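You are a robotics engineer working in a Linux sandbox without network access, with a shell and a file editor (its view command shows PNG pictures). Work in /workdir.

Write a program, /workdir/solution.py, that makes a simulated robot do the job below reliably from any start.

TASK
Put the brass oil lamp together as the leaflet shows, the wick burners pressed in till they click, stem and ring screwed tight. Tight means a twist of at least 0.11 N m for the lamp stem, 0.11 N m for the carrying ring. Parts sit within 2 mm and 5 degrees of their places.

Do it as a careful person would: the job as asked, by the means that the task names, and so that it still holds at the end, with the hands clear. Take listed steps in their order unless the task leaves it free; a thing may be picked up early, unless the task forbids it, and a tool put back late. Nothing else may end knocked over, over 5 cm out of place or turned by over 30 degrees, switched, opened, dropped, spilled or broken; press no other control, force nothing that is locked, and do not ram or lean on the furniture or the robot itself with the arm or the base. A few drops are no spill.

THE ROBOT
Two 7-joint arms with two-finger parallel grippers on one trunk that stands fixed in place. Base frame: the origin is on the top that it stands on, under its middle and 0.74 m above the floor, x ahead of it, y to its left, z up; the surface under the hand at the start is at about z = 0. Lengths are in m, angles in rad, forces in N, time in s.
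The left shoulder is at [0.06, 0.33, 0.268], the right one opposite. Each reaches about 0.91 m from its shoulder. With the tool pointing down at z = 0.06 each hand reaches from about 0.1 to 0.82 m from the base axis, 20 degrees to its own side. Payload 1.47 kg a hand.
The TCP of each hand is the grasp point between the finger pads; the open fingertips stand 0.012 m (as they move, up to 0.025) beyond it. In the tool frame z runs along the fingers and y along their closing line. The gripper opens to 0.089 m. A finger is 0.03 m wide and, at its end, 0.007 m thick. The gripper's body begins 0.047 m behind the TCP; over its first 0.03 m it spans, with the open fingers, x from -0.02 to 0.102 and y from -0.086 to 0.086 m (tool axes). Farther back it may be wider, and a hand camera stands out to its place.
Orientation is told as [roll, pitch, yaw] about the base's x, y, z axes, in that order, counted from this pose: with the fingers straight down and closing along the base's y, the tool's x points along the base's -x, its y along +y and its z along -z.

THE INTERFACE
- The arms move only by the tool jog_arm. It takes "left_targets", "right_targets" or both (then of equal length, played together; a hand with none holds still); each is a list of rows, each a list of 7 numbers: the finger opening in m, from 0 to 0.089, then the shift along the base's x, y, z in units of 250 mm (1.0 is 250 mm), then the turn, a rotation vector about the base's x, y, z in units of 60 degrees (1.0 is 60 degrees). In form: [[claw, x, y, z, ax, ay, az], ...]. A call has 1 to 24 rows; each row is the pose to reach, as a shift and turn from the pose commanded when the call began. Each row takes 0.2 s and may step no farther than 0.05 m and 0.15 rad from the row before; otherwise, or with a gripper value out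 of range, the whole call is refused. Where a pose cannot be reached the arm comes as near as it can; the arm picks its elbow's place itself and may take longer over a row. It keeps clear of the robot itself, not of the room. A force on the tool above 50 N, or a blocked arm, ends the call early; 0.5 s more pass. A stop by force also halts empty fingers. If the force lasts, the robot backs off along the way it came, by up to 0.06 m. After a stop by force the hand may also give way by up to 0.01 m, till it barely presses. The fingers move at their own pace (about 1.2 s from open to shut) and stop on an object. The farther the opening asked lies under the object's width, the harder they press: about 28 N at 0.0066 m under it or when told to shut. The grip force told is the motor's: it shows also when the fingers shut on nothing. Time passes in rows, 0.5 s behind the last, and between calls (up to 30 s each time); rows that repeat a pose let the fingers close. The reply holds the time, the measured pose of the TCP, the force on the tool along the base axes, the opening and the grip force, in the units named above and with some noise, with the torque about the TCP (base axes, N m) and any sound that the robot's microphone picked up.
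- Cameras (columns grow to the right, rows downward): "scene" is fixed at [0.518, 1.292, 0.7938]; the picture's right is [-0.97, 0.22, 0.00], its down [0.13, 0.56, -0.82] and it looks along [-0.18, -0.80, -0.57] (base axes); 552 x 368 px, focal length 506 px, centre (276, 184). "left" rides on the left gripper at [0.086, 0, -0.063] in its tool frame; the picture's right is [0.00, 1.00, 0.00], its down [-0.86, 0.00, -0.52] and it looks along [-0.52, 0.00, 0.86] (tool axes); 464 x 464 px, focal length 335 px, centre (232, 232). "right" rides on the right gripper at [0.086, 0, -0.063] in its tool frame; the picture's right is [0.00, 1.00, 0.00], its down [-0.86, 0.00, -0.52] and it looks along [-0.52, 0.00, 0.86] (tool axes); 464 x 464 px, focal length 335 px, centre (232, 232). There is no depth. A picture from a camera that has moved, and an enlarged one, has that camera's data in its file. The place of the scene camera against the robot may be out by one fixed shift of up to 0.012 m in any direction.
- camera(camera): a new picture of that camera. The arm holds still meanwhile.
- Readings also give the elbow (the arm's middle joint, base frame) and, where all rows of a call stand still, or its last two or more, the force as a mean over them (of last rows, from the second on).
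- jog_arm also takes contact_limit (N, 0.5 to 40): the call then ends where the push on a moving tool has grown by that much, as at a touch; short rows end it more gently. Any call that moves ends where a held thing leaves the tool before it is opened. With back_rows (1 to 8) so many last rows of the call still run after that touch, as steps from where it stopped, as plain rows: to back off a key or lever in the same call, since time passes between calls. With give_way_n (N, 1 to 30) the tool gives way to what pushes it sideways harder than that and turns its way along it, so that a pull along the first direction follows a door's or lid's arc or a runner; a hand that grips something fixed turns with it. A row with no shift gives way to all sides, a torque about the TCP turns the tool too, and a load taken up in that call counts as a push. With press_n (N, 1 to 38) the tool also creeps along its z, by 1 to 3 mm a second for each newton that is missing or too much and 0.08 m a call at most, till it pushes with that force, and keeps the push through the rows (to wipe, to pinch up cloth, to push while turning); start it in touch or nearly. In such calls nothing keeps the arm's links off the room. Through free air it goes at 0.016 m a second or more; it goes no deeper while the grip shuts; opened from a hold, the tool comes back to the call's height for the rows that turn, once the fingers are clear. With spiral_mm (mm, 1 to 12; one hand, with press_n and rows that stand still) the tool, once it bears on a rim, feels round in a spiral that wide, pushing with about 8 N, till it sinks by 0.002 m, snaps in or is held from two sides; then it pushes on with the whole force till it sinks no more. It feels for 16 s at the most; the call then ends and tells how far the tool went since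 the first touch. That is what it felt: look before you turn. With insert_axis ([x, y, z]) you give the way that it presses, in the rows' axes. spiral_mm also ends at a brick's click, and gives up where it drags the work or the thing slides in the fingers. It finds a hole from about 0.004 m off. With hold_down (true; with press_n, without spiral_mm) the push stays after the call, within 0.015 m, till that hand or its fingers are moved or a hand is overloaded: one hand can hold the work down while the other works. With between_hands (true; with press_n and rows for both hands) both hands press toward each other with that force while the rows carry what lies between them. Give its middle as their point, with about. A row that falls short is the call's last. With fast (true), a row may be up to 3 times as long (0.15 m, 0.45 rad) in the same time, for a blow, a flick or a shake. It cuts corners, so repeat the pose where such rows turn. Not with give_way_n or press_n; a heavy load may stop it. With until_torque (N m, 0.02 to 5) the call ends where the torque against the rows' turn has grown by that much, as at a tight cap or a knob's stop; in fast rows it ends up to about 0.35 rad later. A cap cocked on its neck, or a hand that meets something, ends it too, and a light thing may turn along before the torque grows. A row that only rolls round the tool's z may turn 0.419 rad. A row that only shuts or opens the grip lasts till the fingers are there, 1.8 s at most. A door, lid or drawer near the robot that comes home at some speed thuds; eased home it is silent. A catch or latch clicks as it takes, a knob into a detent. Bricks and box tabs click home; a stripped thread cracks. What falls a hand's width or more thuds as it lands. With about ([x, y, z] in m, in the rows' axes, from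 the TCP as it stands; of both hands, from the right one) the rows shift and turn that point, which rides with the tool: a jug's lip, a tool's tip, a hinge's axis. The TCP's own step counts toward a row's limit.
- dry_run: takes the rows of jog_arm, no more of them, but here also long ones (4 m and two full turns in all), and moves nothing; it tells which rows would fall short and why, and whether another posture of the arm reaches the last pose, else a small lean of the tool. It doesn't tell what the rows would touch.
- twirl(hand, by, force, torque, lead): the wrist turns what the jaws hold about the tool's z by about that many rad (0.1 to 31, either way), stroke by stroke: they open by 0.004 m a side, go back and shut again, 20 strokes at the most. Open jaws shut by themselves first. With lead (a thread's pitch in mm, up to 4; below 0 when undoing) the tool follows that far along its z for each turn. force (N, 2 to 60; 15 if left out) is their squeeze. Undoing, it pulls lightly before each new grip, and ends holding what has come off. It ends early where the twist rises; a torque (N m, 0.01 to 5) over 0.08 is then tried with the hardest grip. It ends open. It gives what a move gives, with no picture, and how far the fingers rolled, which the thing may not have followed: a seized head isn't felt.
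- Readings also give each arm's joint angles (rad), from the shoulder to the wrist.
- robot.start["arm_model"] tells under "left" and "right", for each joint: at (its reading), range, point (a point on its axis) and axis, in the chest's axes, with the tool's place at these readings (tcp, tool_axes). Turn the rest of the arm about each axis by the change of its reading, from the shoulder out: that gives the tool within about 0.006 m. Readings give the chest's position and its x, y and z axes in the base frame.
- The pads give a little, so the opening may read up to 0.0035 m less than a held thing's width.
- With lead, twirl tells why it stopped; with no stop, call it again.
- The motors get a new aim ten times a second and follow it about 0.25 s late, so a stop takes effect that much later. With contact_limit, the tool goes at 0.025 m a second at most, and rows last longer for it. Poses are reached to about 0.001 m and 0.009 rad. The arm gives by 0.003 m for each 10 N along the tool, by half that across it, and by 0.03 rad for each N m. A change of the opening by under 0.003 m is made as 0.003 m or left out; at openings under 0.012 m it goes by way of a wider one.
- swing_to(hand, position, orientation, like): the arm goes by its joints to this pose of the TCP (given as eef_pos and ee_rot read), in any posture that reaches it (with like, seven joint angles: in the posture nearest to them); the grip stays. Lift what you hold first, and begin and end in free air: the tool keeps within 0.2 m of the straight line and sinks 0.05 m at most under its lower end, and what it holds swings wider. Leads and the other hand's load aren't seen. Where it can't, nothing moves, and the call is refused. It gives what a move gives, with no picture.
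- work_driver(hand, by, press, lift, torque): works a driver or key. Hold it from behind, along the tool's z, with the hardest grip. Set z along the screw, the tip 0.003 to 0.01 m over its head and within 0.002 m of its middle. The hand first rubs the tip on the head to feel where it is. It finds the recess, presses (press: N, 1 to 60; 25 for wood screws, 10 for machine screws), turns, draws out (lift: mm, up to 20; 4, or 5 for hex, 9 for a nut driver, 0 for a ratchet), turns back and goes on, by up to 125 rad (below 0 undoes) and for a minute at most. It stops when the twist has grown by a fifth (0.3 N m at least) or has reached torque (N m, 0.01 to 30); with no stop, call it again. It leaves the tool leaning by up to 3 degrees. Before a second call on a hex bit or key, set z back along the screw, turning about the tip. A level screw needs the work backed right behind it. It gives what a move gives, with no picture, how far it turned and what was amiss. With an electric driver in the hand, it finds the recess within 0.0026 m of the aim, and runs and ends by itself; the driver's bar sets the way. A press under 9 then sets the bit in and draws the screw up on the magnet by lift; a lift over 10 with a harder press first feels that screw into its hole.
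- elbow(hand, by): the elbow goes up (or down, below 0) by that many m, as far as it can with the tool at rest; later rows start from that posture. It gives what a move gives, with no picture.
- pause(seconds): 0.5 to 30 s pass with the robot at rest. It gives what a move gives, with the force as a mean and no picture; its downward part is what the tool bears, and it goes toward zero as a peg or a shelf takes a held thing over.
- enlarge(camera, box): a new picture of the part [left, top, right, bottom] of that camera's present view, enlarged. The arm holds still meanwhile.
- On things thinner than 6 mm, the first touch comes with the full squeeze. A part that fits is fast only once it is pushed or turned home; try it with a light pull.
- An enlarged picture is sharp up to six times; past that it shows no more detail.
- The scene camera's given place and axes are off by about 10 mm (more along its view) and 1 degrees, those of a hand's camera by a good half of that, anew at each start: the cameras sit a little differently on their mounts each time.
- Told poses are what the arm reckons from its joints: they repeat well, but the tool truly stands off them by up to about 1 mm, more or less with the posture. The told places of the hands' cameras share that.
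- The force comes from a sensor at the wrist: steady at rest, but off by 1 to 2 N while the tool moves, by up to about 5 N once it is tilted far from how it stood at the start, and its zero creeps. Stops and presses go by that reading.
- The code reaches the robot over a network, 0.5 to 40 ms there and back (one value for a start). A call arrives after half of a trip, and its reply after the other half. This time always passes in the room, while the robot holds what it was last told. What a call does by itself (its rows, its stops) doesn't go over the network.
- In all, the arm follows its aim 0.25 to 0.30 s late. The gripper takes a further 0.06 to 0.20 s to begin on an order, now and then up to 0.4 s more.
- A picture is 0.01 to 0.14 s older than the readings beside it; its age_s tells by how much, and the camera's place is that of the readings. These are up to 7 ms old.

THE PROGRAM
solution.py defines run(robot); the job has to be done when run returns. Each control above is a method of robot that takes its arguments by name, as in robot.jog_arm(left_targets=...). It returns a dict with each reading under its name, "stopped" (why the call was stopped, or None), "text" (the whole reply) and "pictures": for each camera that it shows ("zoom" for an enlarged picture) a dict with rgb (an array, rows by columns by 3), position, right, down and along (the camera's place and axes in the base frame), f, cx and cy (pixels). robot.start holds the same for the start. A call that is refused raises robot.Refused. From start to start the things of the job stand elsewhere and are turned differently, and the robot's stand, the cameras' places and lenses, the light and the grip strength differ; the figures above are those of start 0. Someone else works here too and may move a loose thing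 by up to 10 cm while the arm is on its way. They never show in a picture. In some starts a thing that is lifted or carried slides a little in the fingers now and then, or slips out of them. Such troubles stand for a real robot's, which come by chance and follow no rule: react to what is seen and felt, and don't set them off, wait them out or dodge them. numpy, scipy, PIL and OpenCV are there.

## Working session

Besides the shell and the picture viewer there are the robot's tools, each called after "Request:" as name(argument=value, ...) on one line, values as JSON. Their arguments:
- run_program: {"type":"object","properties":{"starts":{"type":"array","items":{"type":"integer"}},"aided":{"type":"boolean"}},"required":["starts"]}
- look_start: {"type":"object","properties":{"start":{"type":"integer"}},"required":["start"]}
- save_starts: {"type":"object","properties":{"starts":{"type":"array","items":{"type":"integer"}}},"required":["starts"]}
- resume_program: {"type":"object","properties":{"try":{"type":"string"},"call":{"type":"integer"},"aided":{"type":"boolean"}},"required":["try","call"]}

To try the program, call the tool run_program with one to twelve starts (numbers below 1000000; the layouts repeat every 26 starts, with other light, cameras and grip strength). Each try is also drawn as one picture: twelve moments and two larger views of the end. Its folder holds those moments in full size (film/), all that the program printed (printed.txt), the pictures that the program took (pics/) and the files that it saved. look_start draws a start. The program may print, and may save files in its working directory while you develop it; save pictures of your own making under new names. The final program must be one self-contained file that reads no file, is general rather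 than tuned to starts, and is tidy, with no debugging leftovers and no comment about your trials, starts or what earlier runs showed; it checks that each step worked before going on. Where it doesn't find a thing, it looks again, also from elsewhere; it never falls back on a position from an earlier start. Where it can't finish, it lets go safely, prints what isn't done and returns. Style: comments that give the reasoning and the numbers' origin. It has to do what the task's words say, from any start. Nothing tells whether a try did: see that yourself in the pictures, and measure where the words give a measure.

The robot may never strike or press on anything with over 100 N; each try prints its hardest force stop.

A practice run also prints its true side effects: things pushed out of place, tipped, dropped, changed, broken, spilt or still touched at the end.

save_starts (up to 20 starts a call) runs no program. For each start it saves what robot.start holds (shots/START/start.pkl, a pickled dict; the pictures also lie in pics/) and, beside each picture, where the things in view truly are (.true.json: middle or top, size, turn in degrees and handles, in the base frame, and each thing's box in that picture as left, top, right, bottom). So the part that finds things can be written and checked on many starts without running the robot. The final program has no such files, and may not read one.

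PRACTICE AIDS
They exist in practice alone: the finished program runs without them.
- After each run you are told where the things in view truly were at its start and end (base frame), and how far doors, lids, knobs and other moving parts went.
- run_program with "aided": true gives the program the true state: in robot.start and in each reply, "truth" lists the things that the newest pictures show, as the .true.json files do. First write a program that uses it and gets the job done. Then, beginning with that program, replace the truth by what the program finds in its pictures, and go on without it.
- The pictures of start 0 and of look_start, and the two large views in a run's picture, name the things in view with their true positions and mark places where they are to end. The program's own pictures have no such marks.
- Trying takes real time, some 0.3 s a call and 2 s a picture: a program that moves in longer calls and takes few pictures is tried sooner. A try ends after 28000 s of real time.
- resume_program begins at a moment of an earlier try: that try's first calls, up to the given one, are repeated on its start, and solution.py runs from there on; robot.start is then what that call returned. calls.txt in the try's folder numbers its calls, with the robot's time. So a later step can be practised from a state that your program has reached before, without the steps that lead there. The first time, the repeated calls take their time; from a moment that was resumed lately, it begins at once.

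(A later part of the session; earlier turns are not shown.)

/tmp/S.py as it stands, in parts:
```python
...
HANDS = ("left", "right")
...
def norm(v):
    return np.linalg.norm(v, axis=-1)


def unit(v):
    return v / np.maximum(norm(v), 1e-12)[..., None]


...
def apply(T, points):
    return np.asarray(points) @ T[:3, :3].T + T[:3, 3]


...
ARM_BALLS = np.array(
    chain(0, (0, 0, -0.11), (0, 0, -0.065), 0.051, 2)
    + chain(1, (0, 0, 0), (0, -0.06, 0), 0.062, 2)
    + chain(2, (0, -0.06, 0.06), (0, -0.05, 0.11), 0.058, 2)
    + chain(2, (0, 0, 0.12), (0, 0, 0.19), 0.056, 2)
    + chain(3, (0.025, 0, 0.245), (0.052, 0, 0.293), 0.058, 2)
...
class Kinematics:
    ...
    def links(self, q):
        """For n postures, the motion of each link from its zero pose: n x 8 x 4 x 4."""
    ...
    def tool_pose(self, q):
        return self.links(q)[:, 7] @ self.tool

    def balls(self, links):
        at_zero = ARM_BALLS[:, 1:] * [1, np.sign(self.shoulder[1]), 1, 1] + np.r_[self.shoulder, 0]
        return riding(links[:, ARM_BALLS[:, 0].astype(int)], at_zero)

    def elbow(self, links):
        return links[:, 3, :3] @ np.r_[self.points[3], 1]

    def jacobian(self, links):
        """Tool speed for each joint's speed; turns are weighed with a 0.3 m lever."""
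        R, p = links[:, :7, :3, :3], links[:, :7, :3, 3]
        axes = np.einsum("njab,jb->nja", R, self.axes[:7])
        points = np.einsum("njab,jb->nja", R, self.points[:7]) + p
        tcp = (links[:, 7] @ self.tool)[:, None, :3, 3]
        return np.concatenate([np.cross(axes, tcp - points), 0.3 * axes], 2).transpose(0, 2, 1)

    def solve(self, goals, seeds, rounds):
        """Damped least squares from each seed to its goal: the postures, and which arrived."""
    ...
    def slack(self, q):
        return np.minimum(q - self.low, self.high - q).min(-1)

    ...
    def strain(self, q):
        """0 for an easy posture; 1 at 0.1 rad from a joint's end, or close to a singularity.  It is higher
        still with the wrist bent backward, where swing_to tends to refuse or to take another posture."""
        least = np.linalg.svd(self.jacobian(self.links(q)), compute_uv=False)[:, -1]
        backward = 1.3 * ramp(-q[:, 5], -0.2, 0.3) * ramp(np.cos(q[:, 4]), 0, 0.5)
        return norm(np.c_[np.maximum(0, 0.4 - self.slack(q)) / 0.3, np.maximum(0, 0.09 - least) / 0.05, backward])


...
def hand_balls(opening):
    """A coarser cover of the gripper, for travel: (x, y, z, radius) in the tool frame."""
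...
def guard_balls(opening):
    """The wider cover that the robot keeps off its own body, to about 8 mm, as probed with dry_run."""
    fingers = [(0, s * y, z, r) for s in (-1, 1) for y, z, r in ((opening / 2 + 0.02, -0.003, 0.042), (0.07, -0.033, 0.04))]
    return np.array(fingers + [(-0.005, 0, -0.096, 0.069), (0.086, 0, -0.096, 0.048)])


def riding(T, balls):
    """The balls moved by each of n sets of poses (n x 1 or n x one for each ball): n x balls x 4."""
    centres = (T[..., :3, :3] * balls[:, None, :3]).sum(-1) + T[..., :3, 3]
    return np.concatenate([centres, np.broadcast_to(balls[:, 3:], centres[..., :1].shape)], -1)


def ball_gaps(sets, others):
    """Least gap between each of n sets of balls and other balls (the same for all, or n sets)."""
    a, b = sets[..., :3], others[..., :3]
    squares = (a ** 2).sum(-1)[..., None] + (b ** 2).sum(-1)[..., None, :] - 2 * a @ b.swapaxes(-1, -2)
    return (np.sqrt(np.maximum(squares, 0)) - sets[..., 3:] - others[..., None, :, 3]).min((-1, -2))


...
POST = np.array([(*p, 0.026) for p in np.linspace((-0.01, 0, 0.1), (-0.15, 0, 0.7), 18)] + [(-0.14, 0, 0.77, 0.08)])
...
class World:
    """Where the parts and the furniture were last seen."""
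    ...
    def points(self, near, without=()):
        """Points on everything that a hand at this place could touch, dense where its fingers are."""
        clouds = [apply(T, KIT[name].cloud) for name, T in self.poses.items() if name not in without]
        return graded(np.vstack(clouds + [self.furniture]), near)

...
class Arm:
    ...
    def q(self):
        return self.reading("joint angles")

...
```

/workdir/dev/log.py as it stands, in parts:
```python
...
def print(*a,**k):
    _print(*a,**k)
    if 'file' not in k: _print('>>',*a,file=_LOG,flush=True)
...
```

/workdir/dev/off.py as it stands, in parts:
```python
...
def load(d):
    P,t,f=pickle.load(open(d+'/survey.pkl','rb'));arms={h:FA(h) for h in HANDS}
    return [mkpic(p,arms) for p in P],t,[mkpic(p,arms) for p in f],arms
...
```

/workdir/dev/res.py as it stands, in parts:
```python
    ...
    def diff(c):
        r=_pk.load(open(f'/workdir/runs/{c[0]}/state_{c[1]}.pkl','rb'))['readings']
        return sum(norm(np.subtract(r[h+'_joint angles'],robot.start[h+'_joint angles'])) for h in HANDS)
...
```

```bash
cd /workdir && export OMP_NUM_THREADS=1 OPENBLAS_NUM_THREADS=1; ls runs/*/swings.pkl | wc -l; cat > dev/sw2.py <<'E'
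import sys,pickle,glob
exec(''.join(open(f).read() for f in sorted(glob.glob('/workdir/src/*.py'))[:6]))
np.set_printoptions(precision=2,suppress=True,linewidth=220)
import os
class K0(Kinematics):
    def usable(s,q): return q[:2]
rows=[];W=World([np.array([.06,.33,0]),np.array([.06,-.33,0])])
if os.path.exists('/tmp/rows.pkl') and 'fresh' not in sys.argv: rows,K=pickle.load(open('/tmp/rows.pkl','rb'))
else:
  K=None
  for f in sorted(glob.glob('/workdir/runs/*/swings.pkl')):
    try: m,ch,SW=pickle.load(open(f,'rb'))
    except Exception: continue
    K=K or {h:K0(m[h],np.array(ch)) for h in HANDS}
    for s in SW:
        if s['control']!='swing_to':continue
        s['run']=f.split('/')[-2];k=K[s['hand']];ok=K['left' if s['hand']=='right' else 'right']
        s['dq']=np.abs(s['q1']-s['like']).max() if s['q1'] is not None else 9
        def body(k,q,w):
            L=k.links(q);T=L[:,7]@k.tool
            return k.balls(L),riding(T[:,None],hand_balls(w)),riding(T[:,None],guard_balls(w)),T[0],k.elbow(L)[0]
        arm,hand,guard,T,el=body(k,s['like'],s['w']);oa,oh,og,_,_=body(ok,s['oq'],0.089);link=ARM_BALLS[:,0]
        fl=lambda n:np.concatenate([arm[:,link>=n],hand],1);ob=np.vstack([oa[0],oh[0]])
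        s['g']=np.array([ball_gaps(fl(2),ob)[0],ball_gaps(guard,ob)[0],ball_gaps(fl(0),og[0])[0],ball_gaps(arm[:,link<2],ob)[0],ball_gaps(fl(2),POST)[0],ball_gaps(guard,W.columns)[0],ball_gaps(guard,arm[:,(link==1)|(link==2)])[0],ball_gaps(fl(5),arm[:,link<=2])[0],ball_gaps(hand,arm[:,(link==3)|(link==4)])[0],el[2]+0.03-T[2,3]])*1e3
        s['T']=T;s['el']=el;s['strain']=k.strain(s['like'][None])[0];s['sv']=np.linalg.svd(k.jacobian(k.links(s['like']))[0],compute_uv=False)[-1];s['slack']=k.slack(s['like'])
        rows.append(s)
  pickle.dump((rows,K),open('/tmp/rows.pkl','wb'))
def show(s): print(s['run'][:3]+s['run'][9:],s['n'],s['hand'][0],'dq%.1f'%s['dq'],'S' if s.get('stopped') else '',s['like'],np.round(s['g']).astype(int),'st%.1f sv%.3f'%(s['strain'],s['sv']),np.round(s['T'][:3,3]*1e3).astype(int),np.round(s['el']*1e3).astype(int),'tz%.2f'%s['T'][2,2])
E
cat > /tmp/a.py <<'E'
exec(open('/workdir/dev/sw2.py').read())
print(len(rows))
R=[s for s in rows if s['run']>='043']
print(len(R),sum(s['dq']==9 for s in R),np.histogram([s['dq'] for s in R],[0,.05,.1,.2,.3,.5,1,8,10])[0])
for s in rows:
    if 0.6<s['dq']<9 and s['run']>='036': show(s)
E
python3 -W ignore /tmp/a.py fresh | sed 's/ \+/ /g'
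```

```text
95
16171
6537 142 [5000 1116 255 18 3 2 1 142]
042149 155 r dq1.1 [ 2.4 0.01 -0.77 2.22 -1.13 0.98 -1.15] [ 37 25 91 516 47 53 337 187 193 354] st0.0 sv0.110 [179 168 236] [ 55 -276 561] tz-0.62
042149 156 r dq1.1 [ 2.4 0.01 -0.77 2.22 -1.13 0.98 -1.15] [ 37 25 91 516 47 53 337 187 193 354] st0.0 sv0.110 [179 168 236] [ 55 -276 561] tz-0.62
042149 157 r dq1.1 [ 2.4 0.01 -0.77 2.22 -1.13 0.98 -1.15] [ 37 25 91 516 47 53 337 187 193 354] st0.0 sv0.110 [179 168 236] [ 55 -276 561] tz-0.62
042149 158 r dq1.1 [ 2.4 0.01 -0.77 2.22 -1.13 0.98 -1.15] [ 37 25 91 516 47 53 337 187 193 354] st0.0 sv0.110 [179 168 236] [ 55 -276 561] tz-0.62
042149 570 r dq1.1 S [ 0.54 0.57 0.3 2.11 -0.19 -0.97 2.26] [220 215 581 466 202 320 380 185 124 246] st1.3 sv0.104 [498 185 270] [ 224 -213 487] tz-0.11
045177 67 l dq1.7 S [ 1.32 -0.46 -1.37 2.6 -0.18 1.59 0.51] [ 40 20 22 51 261 47 86 55 164 438] st0.5 sv0.065 [194 316 127] [ 80 460 535] tz-0.59
045184 447 r dq0.7 [-0.96 0.01 0.41 2.34 0.48 0.18 -0.24] [461 854 693 453 257 388 346 151 207 376] st0.9 sv0.043 [ 526 -631 214] [ 106 -359 560] tz-0.80
```

```bash
cd /workdir && export OMP_NUM_THREADS=1 OPENBLAS_NUM_THREADS=1; sed -i 's/ball_gaps(arm\[:,link<2\],ob)\[0\]/ball_gaps(guard,og[0])[0]/' dev/sw2.py; cat > /tmp/a.py <<'E'
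exec(open('/workdir/dev/sw2.py').read())
import collections
R=[s for s in rows if s['run']>='036']
print(len(R),collections.Counter(s['why'].split(': ',1)[1][:70] for s in R if s['dq']==9))
names='links-o guard-o links-og guard-og post guard-col guard-up l5-l2 hand-l34 elbow'.split()
G=np.array([s['g'] for s in R]);bad=np.array([s['dq']==9 or bool(s.get('stopped')) for s in R])
for j,n in enumerate(names):
    b=[-99,-10,0,10,20,30,40,60,999]
    print(n.ljust(10),' '.join(f'{x}/{y}'.rjust(9) for x,y in zip(np.histogram(G[bad,j],b)[0],np.histogram(G[:,j],b)[0])))
for s in R:
    if s['run']=='045_start177' and s['n']==67: show(s)
print()
for s in sorted(R,key=lambda s:min(s['g'][2:4]))[:30]: show(s)
E
python3 -W ignore /tmp/a.py fresh | sed 's/\[ \+/[/g' | awk 'NR<=11{print;next}{gsub(/ +/," ");print}'
```

```text
11441 Counter({'it found no way there; nothing moved': 416})
links-o          0/6      0/21     10/63    23/115    76/312    92/383    31/892  189/9649
guard-o         0/56      0/57     1/181    85/335    68/368     3/362    14/650  250/9429
links-og        4/92    27/118    17/161     9/175     5/234     6/306    20/587  333/9751
guard-og       0/242     0/137     4/145    22/209     3/202     2/202     8/330  372/9765
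post             0/0       0/0       0/0      1/20      9/91    24/194    99/517 288/10619
guard-col        0/0       0/0   115/132   112/171      0/74     0/109     2/319 192/10636
guard-up         0/0      8/15     5/114     6/161     7/232    16/202    61/448 318/10269
l5-l2            0/0       0/0      9/13     25/60      9/90    59/223     2/383 317/10672
hand-l34         0/0       0/0       0/1       0/6       0/3      2/26      5/35 414/11370
elbow            0/0       0/0       0/0      0/23      0/70      0/93     9/430 412/10825
045177 67 l dq1.7 S [1.32 -0.46 -1.37 2.6 -0.18 1.59 0.51] [40 20 22 11 261 47 86 55 164 438] st0.5 sv0.065 [194 316 127] [80 460 535] tz-0.59

041129 419 r dq0.0 [0.83 0.28 0.53 1.85 -1.09 1.12 -1.26] [-10 -32 -34 -65 190 132 392 216 186 320] st0.0 sv0.113 [352 182 247] [125 -220 537] tz-0.68
042137 612 l dq0.0 [0.14 -0.77 -0.78 2.59 0.18 1.62 1.02] [-14 -25 -39 -59 201 69 37 87 154 286] st0.0 sv0.125 [248 357 248] [-111 392 504] tz-0.68
041113 311 r dq0.0 [0.57 0.7 0.36 1.18 0.53 1.59 1.16] [-10 -25 -39 -58 200 230 351 232 155 242] st0.3 sv0.074 [343 195 247] [241 -192 459] tz-0.68
042149 443 r dq0.0 [0.74 0.15 0.74 2.04 -1.13 0.93 -1.33] [-12 -25 -34 -58 135 85 352 202 194 335] st0.0 sv0.105 [249 207 247] [97 -248 552] tz-0.68
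045179 335 r dq0.0 [-0.26 0.28 0.79 1.9 0.69 1.16 1.23] [-11 -24 -39 -57 231 375 302 189 184 322] st0.0 sv0.103 [446 32 247] [182 -324 539] tz-0.68
043166 361 l dq0.0 [-0.24 0.42 0.73 1.7 0.47 1.48 1.06] [-4 -21 -33 -56 234 351 277 207 165 303] st0.0 sv0.103 [442 16 247] [218 333 520] tz-0.68
042149 609 r dq0.0 [-0.52 -0.4 1.33 2.29 1.51 0.7 1.54] [2 -23 -22 -54 175 242 263 111 200 327] st0.2 sv0.081 [367 121 246] [-3 -235 543] tz-0.68
045179 410 r dq0.1 [-0.04 -0.78 1.3 2.48 0.21 0.39 -2.3 ] [0 -19 -30 -53 51 156 234 99 205 269] st0.0 sv0.122 [269 107 247] [-134 -271 486] tz-0.68
043173 465 r dq0.0 [0.76 0.31 0.73 1.87 -1.21 0.99 -1.36] [-9 -19 -39 -53 166 72 390 216 191 317] st0.0 sv0.109 [274 246 247] [128 -216 535] tz-0.68
043161 360 r dq0.1 [0.61 -0.67 0.9 2.69 -0.22 0.32 -2.1 ] [0 -18 -29 -53 30 124 186 87 204 300] st0.0 sv0.096 [154 97 247] [-92 -385 517] tz-0.68
043169 310 r dq0.1 [-0.12 -0.65 1.01 2.49 1.54 1.04 1.42] [-4 -25 -23 -53 131 183 207 84 189 301] st0.0 sv0.124 [232 112 247] [-88 -267 518] tz-0.68
041120 324 r dq0.0 [0.78 -0.51 -0.84 2.41 0.2 1.68 0.78] [-18 -25 -42 -53 229 112 83 125 152 324] st0.0 sv0.112 [272 -267 247] [9 -436 541] tz-0.68
045204 359 r dq0.1 [2.33 -0.25 -1. 2.38 -1.42 0.36 -1.69] [2 -17 -28 -52 112 75 296 173 203 342] st0.5 sv0.065 [190 182 247] [123 -332 559] tz-0.68
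045187 363 r dq0.0 [0.21 0.2 0.51 1.92 0.74 1.29 1.11] [1 -18 -27 -52 210 274 287 186 177 329] st0.0 sv0.118 [327 95 247] [156 -284 546] tz-0.68
045184 411 l dq0.0 [0.17 -0.38 0.11 2.65 -1.98 -0.84 -1.94] [5 -20 -19 -51 205 151 107 123 138 343] st0.2 sv0.079 [266 49 246] [1 334 560] tz-0.68
045179 529 l dq0.1 [1.44 -0.52 -0.24 2.4 -0.54 1.8 -0.75] [12 -23 -5 -50 208 126 84 137 142 294] st0.0 sv0.161 [253 188 283] [59 433 547] tz-0.77
041108 321 r dq0.0 [0.02 -0.46 1.42 2.43 1.02 0.07 2.7 ] [-1 -15 -32 -49 53 81 240 90 202 318] st0.6 sv0.068 [204 181 247] [-63 -280 534] tz-0.68
042133 397 l dq0.1 [0.51 0.04 0.33 2.3 -0.42 0.84 -1.32] [13 -17 -7 -47 208 285 275 170 197 455] st0.0 sv0.124 [392 39 134] [105 285 559] tz-0.96
044158 423 l dq0.0 [0.99 -0.54 -0.45 2.65 0.76 0.8 1.46] [7 -16 -17 -47 243 233 214 105 198 326] st0.0 sv0.112 [319 43 247] [19 435 543] tz-0.68
045176 430 r dq0.1 [-0.88 -0.91 0.52 2.72 0.96 1.91 0.74] [8 -14 -17 -46 81 102 13 58 132 267] st0.0 sv0.128 [271 -199 247] [-49 -157 484] tz-0.68
041104 353 r dq0.0 [-0.37 -0.49 1.2 2.37 1.55 0.74 1.55] [-4 -17 -33 -45 155 232 241 99 199 319] st0.0 sv0.103 [341 111 246] [-35 -241 535] tz-0.68
042133 393 l dq0.0 [0.44 0.05 0.24 2.26 -0.04 0.83 1.76] [36 -12 2 -44 207 293 279 169 197 450] st0.0 sv0.125 [409 50 137] [115 290 558] tz-1.00
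042145 601 r dq0.0 [0.73 0.75 -0.04 1.04 0.73 1.78 1.03] [8 -8 -24 -42 195 280 333 234 140 228] st0.5 sv0.065 [387 167 247] [240 -172 446] tz-0.68
042132 201 r dq0.0 [0.43 -0.19 0.94 2.36 -0.32 1.15 -0.93] [6 -7 -24 -42 107 166 164 142 187 420] st0.2 sv0.079 [207 -2 171] [20 -302 561] tz-0.88
044172 431 l dq0.0 [0.15 0.12 0.59 2.02 0.79 1.27 1.1 ] [13 -8 -15 -42 211 252 266 178 179 336] st0.0 sv0.118 [298 -94 247] [134 289 553] tz-0.68
043161 438 l dq0.0 [-0.25 -0.72 -0.29 2.7 0.46 1.65 0.89] [14 -11 -10 -41 189 57 23 73 153 304] st0.0 sv0.138 [249 296 247] [-95 306 521] tz-0.68
041108 303 l dq0.0 [0.63 -0.16 0.75 2.01 0.01 1.33 -0.39] [-7 -8 -40 -38 133 138 260 190 184 313] st0.0 sv0.098 [141 -85 280] [31 307 563] tz-0.99
045197 640 l dq0.1 [-1.91 -0.37 0.48 2.15 0.18 1.34 0.41] [-6 415 -39 386 233 287 233 175 183 288] st0.0 sv0.125 [147 701 301] [103 281 558] tz-1.00
041116 394 r dq0.0 [0.7 0.12 0.52 2.16 -1.22 1.2 0.15] [21 -16 2 -39 197 228 330 193 196 356] st0.0 sv0.118 [400 50 228] [104 -259 553] tz-0.53
043159 326 r dq0.0 [0.87 0.64 0.14 1.61 0.8 1.28 -2.17] [10 -5 -16 -37 196 109 377 209 179 376] st0.0 sv0.107 [227 222 125] [194 -159 471] tz-0.64
```

```bash
cd /workdir && export OMP_NUM_THREADS=1 OPENBLAS_NUM_THREADS=1; cat > /tmp/a.py <<'E'
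exec(open('/workdir/dev/sw2.py').read())
def allb(k,q,w):
    L=k.links(q);T=L[:,7]@k.tool
    return np.vstack([k.balls(L)[0],riding(T[:,None],hand_balls(w))[0]])
lab=[f'L{int(l)}.{i}' for i,l in enumerate(ARM_BALLS[:,0])]+[f'H{i}' for i in range(13)]
def pairs(a,b,n=4):
    d=norm(a[:,None,:3]-b[None,:,:3])-a[:,3:]-b[:,3]
    return [(lab[i],lab[j],int(d[i,j]*1e3)) for i,j in zip(*np.unravel_index(np.argsort(d,None)[:n],d.shape))]
for s in rows:
    if (s['run'],s['n']) in(('045_start177',67),('042_start149',570)):
        k=K[s['hand']];ok=K['left' if s['hand']=='right' else 'right'];show(s)
        print('range',k.low,k.high)
        ob=allb(ok,s['oq'],0.089)
        print(' like',pairs(allb(k,s['like'],s['w']),ob,8))
        L=k.links(s['like'])[0];print(np.round([apply(L[i],k.points[i])*1e3 for i in range(8)]).tolist())
        L=ok.links(s['oq'])[0];print(np.round([apply(L[i],ok.points[i])*1e3 for i in range(8)]).tolist())
        for t in np.linspace(0,1,6): 
            q=s['q0']+t*(s['like']-s['q0']);print('  t',t,np.round(k.tool_pose(q)[0,:3,3]*1e3),pairs(allb(k,q,s['w']),ob,2))
        for t in (1,1.2,1.4,1.6,1.8,2,2.4):
            q=s['q0']+t*(s['q1']-s['q0']);q2,a=k.solve(s['T'],q,30);print(' alt',t,q2[0],a,'%.2f'%np.abs(q2-q).max(),pairs(allb(k,q2[0],s['w']),ob,2))
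E
python3 -W ignore /tmp/a.py | sed 's/ \+/ /g'
```

```text
042149 570 r dq1.1 S [ 0.54 0.57 0.3 2.11 -0.19 -0.97 2.26] [220 215 581 565 202 320 380 185 124 246] st1.3 sv0.104 [498 185 270] [ 224 -213 487] tz-0.11
range [-3.05 -2.02 -3.05 -0.05 -3.05 -1.66 -3.05] [3.05 2.06 3.05 3.16 3.05 3.11 3.05]
 like [('H10', 'L2.7', 220), ('H10', 'L3.8', 226), ('H9', 'L2.7', 236), ('L6.22', 'L2.7', 244), ('H8', 'L2.7', 245), ('H10', 'L3.9', 247), ('H9', 'L3.8', 248), ('L6.21', 'L2.7', 249)]
[[60.0, -330.0, 268.0], [60.0, -330.0, 268.0], [196.0, -247.0, 514.0], [224.0, -213.0, 487.0], [352.0, -22.0, 221.0], [352.0, -22.0, 221.0], [415.0, 62.0, 286.0], [498.0, 185.0, 270.0]]
[[60.0, 330.0, 268.0], [60.0, 330.0, 268.0], [232.0, 241.0, 487.0], [205.0, 271.0, 521.0], [-31.0, 494.0, 654.0], [-31.0, 494.0, 654.0], [-88.0, 544.0, 557.0], [-89.0, 543.0, 407.0]]
 t 0.0 [355. 195. 373.] [('H7', 'L3.8', 73), ('H10', 'L3.8', 73)]
 t 0.2 [383. 212. 361.] [('H10', 'L3.8', 85), ('H10', 'L2.7', 90)]
 t 0.4 [414. 219. 345.] [('H10', 'L3.8', 109), ('H10', 'L2.7', 113)]
 t 0.6000000000000001 [445. 217. 325.] [('H10', 'L3.8', 143), ('H10', 'L2.7', 144)]
 t 0.8 [474. 205. 300.] [('H10', 'L2.7', 181), ('H10', 'L3.8', 183)]
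 t 1.0 [498. 185. 270.] [('H10', 'L2.7', 220), ('H10', 'L3.8', 226)]
 alt 1 [-0.13 1.18 1.38 2.13 0.12 -0.94 1.12] [ True] 0.01 [('L6.19', 'L2.7', 208), ('H10', 'L2.7', 220)]
 alt 1.2 [-0.15 1.32 1.5 2.12 0.17 -0.96 0.92] [ True] 0.17 [('L6.19', 'L2.7', 198), ('L6.19', 'L3.8', 215)]
 alt 1.4 [-0.15 1.45 1.59 2.11 0.21 -0.98 0.73] [ True] 0.35 [('L6.19', 'L2.7', 191), ('L6.19', 'L3.8', 206)]
 alt 1.6 [-0.14 1.59 1.7 2.1 0.25 -1.01 0.55] [ True] 0.52 [('L6.19', 'L2.7', 187), ('L6.19', 'L3.8', 199)]
 alt 1.8 [-0.11 1.73 1.8 2.08 0.27 -1.04 0.36] [ True] 0.69 [('L6.19', 'L2.7', 186), ('L5.18', 'L2.7', 193)]
 alt 2 [-0.11 1.74 1.81 2.08 0.27 -1.04 0.34] [ True] 0.88 [('L6.19', 'L2.7', 186), ('L5.18', 'L2.7', 192)]
 alt 2.4 [-0.04 1.93 1.98 2.06 0.29 -1.09 0.1 ] [ True] 1.23 [('L5.18', 'L2.7', 181), ('L6.19', 'L2.7', 189)]
045177 67 l dq1.7 S [ 1.32 -0.46 -1.37 2.6 -0.18 1.59 0.51] [ 40 20 22 11 261 47 86 55 164 438] st0.5 sv0.065 [194 316 127] [ 80 460 535] tz-0.59
range [-3.05 -2.02 -3.05 -0.05 -3.05 -1.66 -3.05] [3.05 2.06 3.05 3.16 3.05 3.11 3.05]
 like [('H5', 'H0', 40), ('H3', 'H3', 49), ('L0.1', 'H5', 50), ('H4', 'H0', 51), ('L0.0', 'H3', 53), ('L1.2', 'H5', 54), ('H3', 'H0', 58), ('L0.0', 'H4', 58)]
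[[60.0, 330.0, 268.0], [60.0, 330.0, 268.0], [27.0, 456.0, 530.0], [80.0, 460.0, 535.0], [348.0, 368.0, 328.0], [348.0, 368.0, 328.0], [315.0, 332.0, 215.0], [194.0, 316.0, 127.0]]
[[60.0, -330.0, 268.0], [60.0, -330.0, 268.0], [239.0, -212.0, 468.0], [217.0, -166.0, 460.0], [36.0, 123.0, 374.0], [36.0, 123.0, 374.0], [126.0, 127.0, 290.0], [165.0, 196.0, 163.0]]
 t 0.0 [173. 592. 318.] [('L1.3', 'H5', 10), ('L1.3', 'H8', 20)]
 t 0.2 [217. 539. 279.] [('L1.3', 'H5', 4), ('L1.3', 'H8', 19)]
 t 0.4 [242. 479. 238.] [('L1.3', 'H5', 10), ('L1.3', 'H9', 30)]
 t 0.6000000000000001 [246. 417. 199.] [('L1.3', 'H5', 25), ('L1.3', 'H9', 48)]
 t 0.8 [230. 360. 162.] [('L1.3', 'H5', 45), ('L0.1', 'H5', 50)]
 t 1.0 [194. 316. 127.] [('H5', 'H0', 40), ('H3', 'H3', 49)]
 alt 1 [ 0.74 -0.14 -0.78 2.61 0.02 1.57 0.22] [ True] 1.17 [('L1.3', 'H5', 35), ('H5', 'H0', 40)]
 alt 1.2 [ 0.83 -0.15 -0.88 2.61 0.01 1.57 0.24] [ True] 1.34 [('H5', 'H0', 40), ('L1.3', 'H5', 40)]
 alt 1.4 [ 1.68 0.62 -1.71 2.58 0.4 1.71 -0.34] [ True] 1.99 [('L2.7', 'L6.19', 1), ('L3.8', 'L6.19', 10)]
 alt 1.6 [ 1.62 0.91 -1.66 2.56 0.52 1.84 -0.56] [ True] 1.88 [('L3.8', 'L6.19', -48), ('L2.7', 'L6.19', -47)]
 alt 1.8 [ 1.59 1.13 -1.65 2.54 0.59 1.95 -0.71] [ True] 1.81 [('L3.8', 'L6.20', -94), ('L3.8', 'L6.21', -72)]
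 alt 2 [ 1.57 1.29 -1.65 2.52 0.63 2.04 -0.83] [ True] 1.74 [('L3.8', 'L6.21', -84), ('L3.8', 'L6.20', -78)]
 alt 2.4 [ 1.54 1.52 -1.66 2.49 0.67 2.17 -1. ] [ True] 1.62 [('L3.8', 'L6.22', -54), ('L4.10', 'L6.21', -52)]
```

```bash
cd /workdir && export OMP_NUM_THREADS=1 OPENBLAS_NUM_THREADS=1; cat > /tmp/a.py <<'E'
exec(open('/workdir/dev/sw2.py').read())
from PIL import Image,ImageDraw
R=[s for s in rows if s['run']>='036' and s['dq']<9]
for s in R:
    k=K[s['hand']];s['d']=np.abs(s['q1']-s['q0'])
    p=k.tool_pose(np.linspace(s['q0'],s['q1'],8))[:,:3,3];s['len']=norm(np.diff(p,axis=0)).sum()
im=Image.new('RGB',(1500,750),'white');d=ImageDraw.Draw(im)
for s in R:
    for ox,x in((0,s['d'].max()/6),(750,s['len']/1.5)):
        X,Y=ox+10+x*730,740-s['dt']/12*730;d.ellipse((X-1,Y-1,X+1,Y+1),fill='red' if s['stopped'] else 'blue')
im.save('/tmp/m.png')
E
python3 -W ignore /tmp/a.py; head -20 runs/045_start177/calls.txt
```

```text
1 3.0 s jog_arm
2 4.8 s jog_arm
3 6.5 s swing_to
4 6.5 s camera
5 8.6 s swing_to
6 8.7 s camera
7 10.9 s swing_to
8 10.9 s camera
9 13.1 s swing_to
10 13.1 s camera
11 15.2 s swing_to
12 15.2 s camera
13 16.1 s swing_to
14 16.1 s camera
15 18.3 s swing_to
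16 18.3 s camera
17 20.5 s swing_to
18 20.5 s camera
19 22.7 s swing_to
20 22.7 s camera
```

View /tmp/m.png

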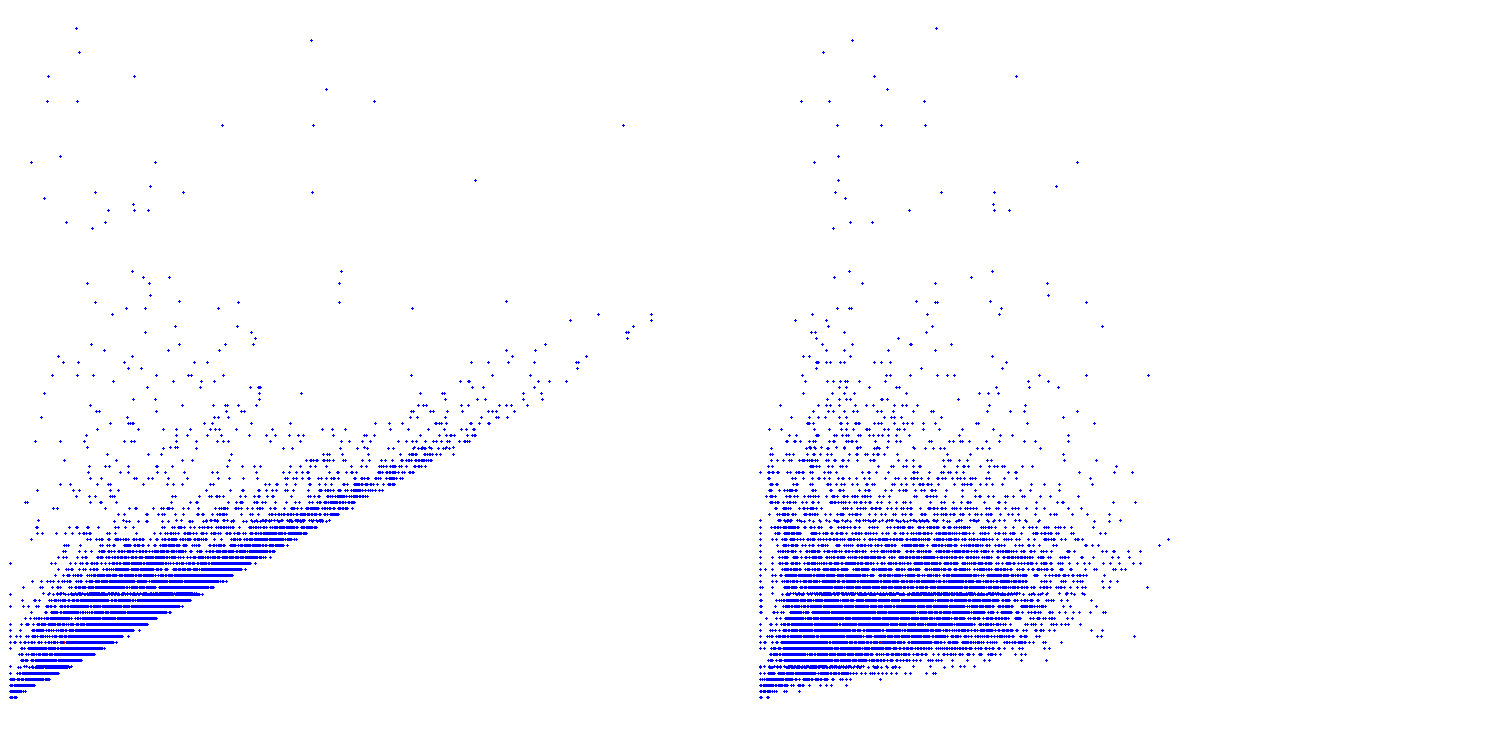

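```bash
cd /workdir && export OMP_NUM_THREADS=1 OPENBLAS_NUM_THREADS=1; cat >> dev/sw2.py <<'E'
LAB=[f'L{int(l)}.{i}' for i,l in enumerate(ARM_BALLS[:,0])]+[f'G{i}' for i in range(6)]
def cover(k,q,w):
    L=k.links(q);T=L[:,7]@k.tool
    return np.concatenate([k.balls(L),riding(T[:,None],guard_balls(w))],1)
_w={}
for s in rows:
    _w[s['run'],s['hand']]=s['w'];s.setdefault('ow',_w.get((s['run'],'left' if s['hand']=='right' else 'right'),0.089))
def pathgaps(s,n=25):
    k=K[s['hand']];ok=K['left' if s['hand']=='right' else 'right'];link=np.r_[ARM_BALLS[:,0],[7]*6]
    q=np.linspace(s['q0'],s['like'] if s['q1'] is None or s['stopped'] else s['q1'],n)
    c=cover(k,q,s['w']);o=cover(ok,s['oq'],s['ow'])[0]
    A=(link>=1)&(link<7);G=link==7
    return np.array([ball_gaps(c[:,A],o[~G]),ball_gaps(c[:,G],o[~G]),ball_gaps(c[:,A],o[G]),ball_gaps(c[:,G],o[G]),ball_gaps(c[:,A],POST),ball_gaps(c[:,G],POST),ball_gaps(c[:,G],W.columns),ball_gaps(c[:,G],c[:,(link==1)|(link==2)]),ball_gaps(c[:,(link==5)|(link==6)],c[:,link<=2])])*1e3
CAT='L-L G-L L-G G-G L-post G-post G-col G-up L5-L2'.split()
E
cat > /tmp/a.py <<'E'
exec(open('/workdir/dev/sw2.py').read())
R=[b for a,b in zip(rows,rows[1:]) if b['run']>='036' and b['dq']<9 and a['run']==b['run'] and a['hand']==b['hand'] and a['n']==b['n']-1 and a['dq']<9]
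d=np.array([np.abs(s['q1']-s['q0']).max() for s in R]);t=np.array([s['dt'] for s in R])
e=t-0.7-d/0.9
print(len(R),np.percentile(e,[1,10,50,90,95,99]))
for s,x in zip(R,e): s['e']=x;s['pg']=pathgaps(s)
print(CAT)
for s in sorted(R,key=lambda s:-s['e'])[:28]:
    k=K[s['hand']];p=k.tool_pose(np.linspace(s['q0'],s['q1'],15))[:,:3,3]
    print(s['run'][:3]+s['run'][9:],s['n'],'e%.1f d%.1f len%.2f'%(s['e'],np.abs(s['q1']-s['q0']).max(),norm(np.diff(p,axis=0)).sum()),np.round(s['pg'].min(1)).astype(int))
E
python3 -W ignore /tmp/a.py
```

```text
3531 [-0.04  0.01  0.1   0.86  0.9   0.99]
['L-L', 'G-L', 'L-G', 'G-G', 'L-post', 'G-post', 'G-col', 'G-up', 'L5-L2']
04012 21 e7.5 d1.7 len0.34 [289 268 554 573 195 115 104  98 123]
04012 14 e7.3 d0.5 len0.19 [102  20 152 150  56  -4  56 247 157]
042133 594 e2.0 d2.1 len0.21 [271 494 195 401 239 418  91  28 154]
045187 343 e1.6 d1.2 len0.28 [192  72 418 331 120  55 147 189 103]
041120 545 e1.6 d1.8 len0.50 [268 288 275 239 215 179 152 111 181]
045197 642 e1.5 d1.0 len0.33 [ 71 331 -12 259 254 440 168  85 164]
043173 91 e1.5 d1.0 len0.30 [ 39  22 317 331 199 182  65 307 165]
045183 716 e1.5 d0.0 len0.00 [222 546 154 444 259 439 248 169 179]
044167 577 e1.5 d1.6 len0.36 [154 287  43 177 199 327 215 161 209]
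044170 423 e1.5 d0.7 len0.35 [412 575 325 474 259 687 468 371 149]
044156 675 e1.3 d2.8 len0.26 [150  78 346 230 196 149 169 244 177]
045204 69 e1.3 d0.7 len0.07 [ 31 494  -2 393 204 641 288 283 182]
045176 649 e1.3 d1.5 len0.48 [234 214 476 446 196 328 235 191 189]
043157 326 e1.3 d1.9 len0.33 [295 130 449 326 199 148 166 223 160]
044156 645 e1.2 d0.9 len0.50 [160 100 125  14  64 142  57  25 142]
043166 339 e1.2 d1.3 len0.28 [283 156 245 135 199 294 220 279 161]
042149 158 e1.2 d0.0 len0.00 [ 98  25 193  89  47  81  53 334 187]
042132 982 e1.2 d2.3 len0.39 [309 409 517 651  83 403 204 164 151]
042149 156 e1.2 d0.0 len0.00 [ 98  25 193  89  46  81  52 334 187]
043165 228 e1.2 d1.7 len0.44 [291 294 595 626 188 244 119  49 152]
045204 341 e1.2 d1.3 len0.21 [ 72  32  65 -16 199 228 110 366 192]
045197 639 e1.1 d0.9 len0.38 [106 475  -3 338 243 540 188 157 168]
042149 1011 e1.1 d1.6 len0.39 [222 543 489 825  31 403 130  51 123]
042149 157 e1.1 d0.0 len0.00 [ 98  25 193  89  47  81  53 334 187]
042137 592 e1.1 d1.6 len0.33 [228 164 102   1 202 331  91  79 169]
044158 398 e1.1 d0.7 len0.36 [385 257 704 547 199 289 309 259 178]
043163 215 e1.1 d1.7 len0.28 [272 269 571 601 188 224 124  55 131]
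041120 584 e1.0 d1.6 len0.38 [175 149 319 377 139  96 187 150 148]
```

```bash
cd /workdir && export OMP_NUM_THREADS=1 OPENBLAS_NUM_THREADS=1; cat > /tmp/a.py <<'E'
exec(open('/workdir/dev/sw2.py').read())
R=[s for s in rows if s['run']>='036']
for s in R: s['pg']=pathgaps(s)
pickle.dump(R,open('/tmp/R.pkl','wb'))
E
python3 -W ignore /tmp/a.py; cat > /tmp/b.py <<'E'
exec(open('/workdir/dev/sw2.py').read())
R=pickle.load(open('/tmp/R.pkl','rb'))
# only gaps that shrink from the start count
G=np.array([np.where(s['pg'].min(1)<s['pg'][:,0]-1,s['pg'].min(1),998) for s in R]);bad=np.array([s['dq']==9 or bool(s.get('stopped')) for s in R])
G0=np.array([s['pg'].min(1) for s in R])
safe=np.array([20,30,20,10,20,20,20,15,40])
b=[-99,-20,-10,0,5,10,15,20,25,30,40,60,9999]
print(' '*8,' '.join(f'{x}..'.rjust(7) for x in b[:-1]))
for j,n in enumerate(CAT):
    m=np.delete(G0>safe,j,1).all(1) if n not in('G-L','L-G') else np.delete(G0>safe,[j,3],1).all(1)
    print(n.ljust(8),' '.join(f'{x}/{y}'.rjust(7) for x,y in zip(np.histogram(G[bad&m,j],b)[0],np.histogram(G[m,j],b)[0])))
print('unexplained',(bad&(G0>safe).all(1)).sum(),'of',(G0>safe).all(1).sum())
last=None
for s,g,x in zip(R,G0,bad):
    if x and ((g>safe).all() or s.get('stopped')) and (s['run'],s['n']//4)!=last:
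        last=s['run'],s['n']//4;k=K[s['hand']];q=np.linspace(s['q0'],s['like'],15);T=k.tool_pose(q);p=T[:,:3,3]
        print(s['run'][:3]+s['run'][9:],s['n'],np.round(g).astype(int),'d%.1f dev%.2f sink%.2f tz%.2f'%(np.abs(q[0]-q[-1]).max(),norm(p-np.linspace(p[0],p[-1],15)).max(),p[[0,-1],2].min()-p[:,2].min(),T[:,2,2].max()))
E
python3 -W ignore /tmp/b.py
```

```text
           -99..   -20..   -10..     0..     5..    10..    15..    20..    25..    30..    40..    60..
L-L          0/0     0/0     0/0     0/0     0/2     4/7     0/3    0/14    2/19    3/52   0/121 79/8118
G-L          0/0     0/0     0/2    1/51    0/93    0/93    1/96    2/96   2/109   2/193   4/360 82/8725
L-G          0/5    0/10   14/36    5/25    0/24    0/31    0/30    0/36    0/31    0/77   0/144 91/8897
G-G        1/150   0/125   0/130    0/80    0/87    0/76    1/85    2/94    1/69   3/155   0/233 77/7815
L-post       0/0     0/0     0/0     0/0     0/1     0/4    0/13    0/10    0/15    1/46   0/111 83/8138
G-post      0/19    0/18    0/49    0/25    1/35    0/40    0/34    0/32    1/31    0/67   1/136 83/8092
G-col        0/0     0/0     0/0     0/0   43/47    7/12    2/12     0/6    0/19    0/42   1/152 87/8115
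G-up         0/0     0/0    0/21    0/53    5/61    1/51    0/70    1/65    2/69   0/104   3/239 79/7873
L5-L2        0/0     0/0     0/0     0/0     1/1     3/3   10/13     0/7     0/3    0/12    1/52 84/8283
unexplained 84 of 8317
041104 500 [159 125  43  18  20 138 201 124  96] d1.2 dev0.12 sink0.00 tz-0.18
041105 254 [387 633 739 988 222 411  53  61  95] d1.4 dev0.08 sink0.02 tz-0.51
041105 696 [ 91  84 441 406 195  80 189 111 170] d0.6 dev0.02 sink0.01 tz-0.74
041113 549 [435 703 725 959 207 510 161 148 105] d1.7 dev0.10 sink0.00 tz-0.38
041116 485 [264 481 215 368 152 458 235 183 179] d1.3 dev0.13 sink0.00 tz-0.00
041116 556 [349 307 267 196 235 309 100  89  93] d1.2 dev0.09 sink0.00 tz-0.26
041116 604 [154 254  80 129 203 390  82  70  81] d1.7 dev0.09 sink0.00 tz-0.29
041120 307 [177 170 121  39 154 281 105  48 126] d2.6 dev0.09 sink0.01 tz0.05
041120 609 [259 109 320 237 210 200 149 249 172] d3.5 dev0.05 sink0.00 tz-0.61
041126 327 [219 285 105 180 208 262 277 200 165] d2.1 dev0.09 sink0.00 tz-0.53
041129 681 [ 34 144  35  73 185 288 170 135 170] d1.9 dev0.06 sink0.01 tz-0.25
042132 734 [476 637 766 942 259 421  78  55  48] d1.5 dev0.08 sink0.00 tz-0.56
042132 738 [ 476  726  730 1009  259  550  214  135  135] d0.8 dev0.03 sink0.01 tz-0.73
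042132 740 [451 398 727 683 254 275  91  25 127] d1.2 dev0.06 sink0.03 tz0.00
042132 949 [354 353 686 650 233 359 341 267  71] d0.6 dev0.05 sink0.00 tz-0.61
042132 1086 [351 397 570 635 127 350 124 145 135] d1.0 dev0.04 sink0.00 tz-0.64
042133 517 [ 57  35 420 352 201 143  60 328 180] d1.9 dev0.07 sink0.00 tz-0.00
042133 588 [184 141  86  35 173 168 182 180  83] d1.2 dev0.08 sink0.00 tz-0.44
042145 288 [251 223 139 112 215 331 119  70 104] d2.5 dev0.07 sink0.00 tz-0.59
042145 881 [389 374 743 704 199 285 213 209 118] d1.0 dev0.05 sink0.00 tz-0.64
042149 570 [ 90  49 470 416 201 308 273 380 177] d1.0 dev0.03 sink0.00 tz-0.11
043157 231 [ 369  686  734 1042  208  463  106  109  102] d1.4 dev0.09 sink0.01 tz-0.65
043157 232 [ 369  805  734 1149  208  617  257  243  102] d0.7 dev0.02 sink0.00 tz-0.69
043159 367 [209 423 147 310 155 327 169 161 160] d1.2 dev0.02 sink0.00 tz-0.81
043161 636 [137 185 484 536 105  46 113  96 132] d2.6 dev0.05 sink0.00 tz-0.77
043163 564 [393 631 753 989 200 428  67  53  90] d1.5 dev0.11 sink0.00 tz-0.21
043164 380 [315 578 489 756 159 423 123 140  72] d1.4 dev0.08 sink0.00 tz-0.70
043164 609 [105  86  89  26 200 267 177 143  94] d0.5 dev0.01 sink0.00 tz-0.80
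043165 322 [158  55 477 360 102  27 130 120 157] d1.9 dev0.13 sink0.00 tz-0.51
043165 484 [405 485 618 710 195 466 342 328 136] d1.2 dev0.08 sink0.00 tz-0.64
043166 504 [390 297 700 662 197 385 245 172 189] d1.4 dev0.11 sink0.02 tz-0.42
043169 606 [ 21  55 322 390  78  89  60  25 142] d2.9 dev0.04 sink0.00 tz-0.50
043173 89 [209 138 460 397 162 197 219 184 124] d0.5 dev0.02 sink0.00 tz-0.58
043173 440 [235 355 522 630 163 289 150  99 107] d5.0 dev0.05 sink0.01 tz0.00
043173 580 [201 400 140 284 115 343 252 250 145] d1.6 dev0.07 sink0.00 tz-0.71
043173 722 [137 152 380 472  74 191 197 212 210] d3.6 dev0.04 sink0.00 tz-0.61
043175 263 [ 86  38 205  80 198 195 203 268 188] d0.7 dev0.03 sink0.00 tz-0.70
043175 620 [181  81 117  22 196 184 236 144 114] d1.1 dev0.07 sink0.00 tz-0.17
044156 642 [298 317 189 166 199 362  57  25 142] d2.0 dev0.04 sink0.00 tz-0.37
044160 618 [ 32  46 399 396 196 102  99 289 164] d2.1 dev0.02 sink0.00 tz-0.91
044167 464 [380 526 256 489 201 277  85  64 143] d0.7 dev0.02 sink0.00 tz-0.49
044167 531 [233 278 145 163 195 396 294 234 147] d1.3 dev0.07 sink0.01 tz-0.95
044168 269 [212 158 404 304 184 318 299 397 209] d2.3 dev0.02 sink0.00 tz-0.68
044168 382 [216 224 105 143 199 171 125  62  75] d1.2 dev0.04 sink0.01 tz-0.67
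044170 421 [276 391 167 275 234 464 365 290 110] d1.2 dev0.11 sink0.00 tz-0.38
044172 408 [194 297 351 499 108 187 155 142 197] d2.2 dev0.03 sink0.02 tz0.00
044174 128 [299 207 366 256  39 166  75  45  47] d1.1 dev0.07 sink0.00 tz-0.44
044174 480 [175  77 179  69  53 167  75  41  47] d1.2 dev0.06 sink0.00 tz-0.58
045177 67 [ 41 157  -4  10 199 267  47  86 133] d2.0 dev0.06 sink0.00 tz-0.59
045179 455 [173  51 311 198  84  85  80 101  94] d1.1 dev0.06 sink0.00 tz-0.47
045179 600 [424 479 672 715 199 297  68  67  86] d1.0 dev0.06 sink0.02 tz-0.67
045180 494 [366 320 283 212 230 345  59  50  97] d1.2 dev0.10 sink0.00 tz-0.29
045183 227 [420 631 699 916 214 459 136 153  95] d1.0 dev0.06 sink0.00 tz-0.62
045183 630 [286 137 587 427 192 154 179 130 108] d0.7 dev0.03 sink0.00 tz-0.14
045183 753 [122  42 489 389 204  58 134 112 172] d3.3 dev0.08 sink0.01 tz-0.00
045184 465 [348 263 422 346 259 306 291 260 122] d0.8 dev0.05 sink0.00 tz-0.47
045198 826 [ 29 397 113 467 159 536 259 196 184] d0.2 dev0.00 sink0.00 tz-1.00
045204 406 [201 284 106 176 211 262 278 210 165] d2.2 dev0.08 sink0.00 tz-0.46
```

```bash
cd /workdir && export OMP_NUM_THREADS=1 OPENBLAS_NUM_THREADS=1; cat > /tmp/b.py <<'E'
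exec(open('/workdir/dev/sw2.py').read())
R=pickle.load(open('/tmp/R.pkl','rb'))
G0=np.array([s['pg'].min(1) for s in R]);safe=np.array([20,10,10,-99,20,-99,20,10,25])
B=[b for a,b in zip(R,R[1:]) if b['dq']<9 and a['run']==b['run'] and a['hand']==b['hand'] and a['n']==b['n']-1 and a['dq']<9]
e=np.array([s['dt']-0.7-np.abs(s['q1']-s['q0']).max()/0.9 for s in B]);print(np.histogram(e,np.arange(-.2,1.7,.1))[0])
R=[s for s,g in zip(R,G0) if (g>safe).all()]
F=[]
for s in R:
    k=K[s['hand']];q=np.linspace(s['q0'],s['like'],15);L=k.links(q);T=L[:,7]@k.tool;p=T[:,:3,3];el=k.elbow(L);wr=L[:,4,:3]@np.r_[k.points[4],1]
    line=np.linspace(p[0],p[-1],15);u=unit(p[-1]-p[0]);t=((p-p[0])@u).clip(0,norm(p[-1]-p[0]));perp=norm(p-p[0]-t[:,None]*u)
    up=T[:,2,:3];tilt=np.arccos((up@up[0]).clip(-1,1));tilt2=np.arccos((up@up[-1]).clip(-1,1))
    F.append([s['w'],norm(p-line).max(),perp.max(),p[[0,-1],2].min()-p[:,2].min(),el[:,2].min(),(el[:,2]-p[:,2]).min(),wr[:,2].min(),T[:,2,2].max(),T[:,2,2].max()-T[[0,-1],2,2].max(),tilt.max(),(tilt+tilt2).max()-tilt[-1],q[:,3].max(),q[:,5].min(),q[:,5].max(),k.slack(q).min(),s['sv'],np.abs(q[0]-q[-1]).max(),norm(p[0]-p[-1]),s['pg'][8].min(),s['pg'][7].min(),p[:,2].min(),wr[[0,-1],2].min()-wr[:,2].min(),el[[0,-1],2].min()-el[:,2].min()])
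F=np.array(F);bad=np.array([s['dq']==9 for s in R]);print(bad.sum(),len(R))
pickle.dump((F,bad,R),open('/tmp/F.pkl','wb'))
for j,n in enumerate('w dev perp sink elz el-tcp wrz tz tzover tilt tiltex q4 q6min q6max slack sv d dist l5l2 gup zmin wrsink elsink'.split()):
    o=np.argsort(F[:,j],kind='stable');cuts=(np.array([0,.02,.05,.1,.3,.5,.7,.9,.95,.98,1])*len(o)).astype(int)
    print(n.ljust(7),' '.join('%4.1f'%(100*bad[o[a:b]].mean()) for a,b in zip(cuts,cuts[1:])),np.percentile(F[:,j],[2,50,98]))
E
python3 -W ignore /tmp/b.py
```

```text
[   0  256 1486  738  304   32   12    7    9  102  390  162    9    8    4    2    3    3]
96 10254
w        1.5  0.3  0.0  3.9  0.0  0.3  0.2  0.0  0.0  0.0 [0.   0.02 0.09]
dev      0.0  0.0  0.2  0.1  0.9  1.2  1.5  1.9  2.3  1.0 [0.   0.02 0.13]
perp     0.0  0.0  0.0  0.4  0.8  1.5  1.1  1.8  2.0  1.0 [0.   0.02 0.12]
sink     0.0  0.3  0.4  0.5  0.6  0.9  1.0  2.3  3.6  3.9 [0.   0.   0.01]
elz      0.5  0.3  0.6  0.8  1.7  0.3  1.1  2.1  0.3  0.0 [0.38 0.52 0.56]
el-tcp   0.0  1.3  0.6  0.4  0.6  1.2  1.8  1.0  0.7  0.0 [0.   0.18 0.41]
wrz      4.4  3.3  0.6  2.2  0.7  0.5  0.0  0.0  1.3  0.0 [0.28 0.46 0.67]
tz       0.0  0.0  0.0  0.2  0.1  0.6  1.2  4.3  7.8  2.4 [-1.   -0.85 -0.  ]
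tzover   0.0  0.0  1.2  0.8  0.6  0.9  0.8  1.0  2.6  6.3 [0.   0.   0.02]
tilt     0.0  0.0  0.0  0.2  0.9  0.6  0.6  2.9  3.9  9.7 [0.   0.45 1.45]
tiltex   0.0  1.3  0.2  0.2  0.6  1.1  1.0  1.6  2.9  6.3 [0.   0.02 0.59]
q4       0.0  0.0  0.4  0.7  1.0  0.5  2.0  1.0  0.7  0.0 [1.3  2.31 2.85]
q6min   16.1  4.9  0.2  0.4  0.7  0.4  0.5  0.8  0.0  0.5 [-0.47  1.32  2.05]
q6max   14.1  4.9  0.6  0.5  0.2  0.4  0.9  0.2  0.7  2.4 [0.2  1.64 2.29]
slack    0.0  0.7  1.4  1.1  1.6  0.7  0.7  0.4  0.3  0.0 [0.27 0.71 1.38]
sv       9.3  6.8  2.7  0.7  0.5  0.4  0.2  0.4  0.3  0.0 [0.05 0.12 0.16]
d        1.0  0.7  0.0  1.0  0.7  0.9  1.0  1.4  2.0  2.9 [0.12 1.03 3.21]
dist     0.0  0.0  0.0  0.7  1.0  1.3  1.3  1.0  0.0  1.5 [0.   0.2  0.54]
l5l2     2.0  1.0  2.5  1.7  0.4  0.8  0.7  0.4  0.0  0.0 [ 61.01 158.18 233.68]
gup      1.0  1.0  0.8  1.1  0.8  0.9  1.1  1.2  0.0  0.5 [ 17.9  163.47 394.53]
zmin     0.5  2.6  2.7  1.4  1.1  0.6  0.2  1.0  0.0  0.0 [0.1  0.25 0.42]
wrsink   0.0  0.3  0.4  1.0  0.6  1.1  1.1  0.2  1.6  4.4 [0. 0. 0.]
elsink   0.0  0.3  0.8  1.0  0.5  1.4  1.1  0.6  1.3  1.0 [0. 0. 0.]
```

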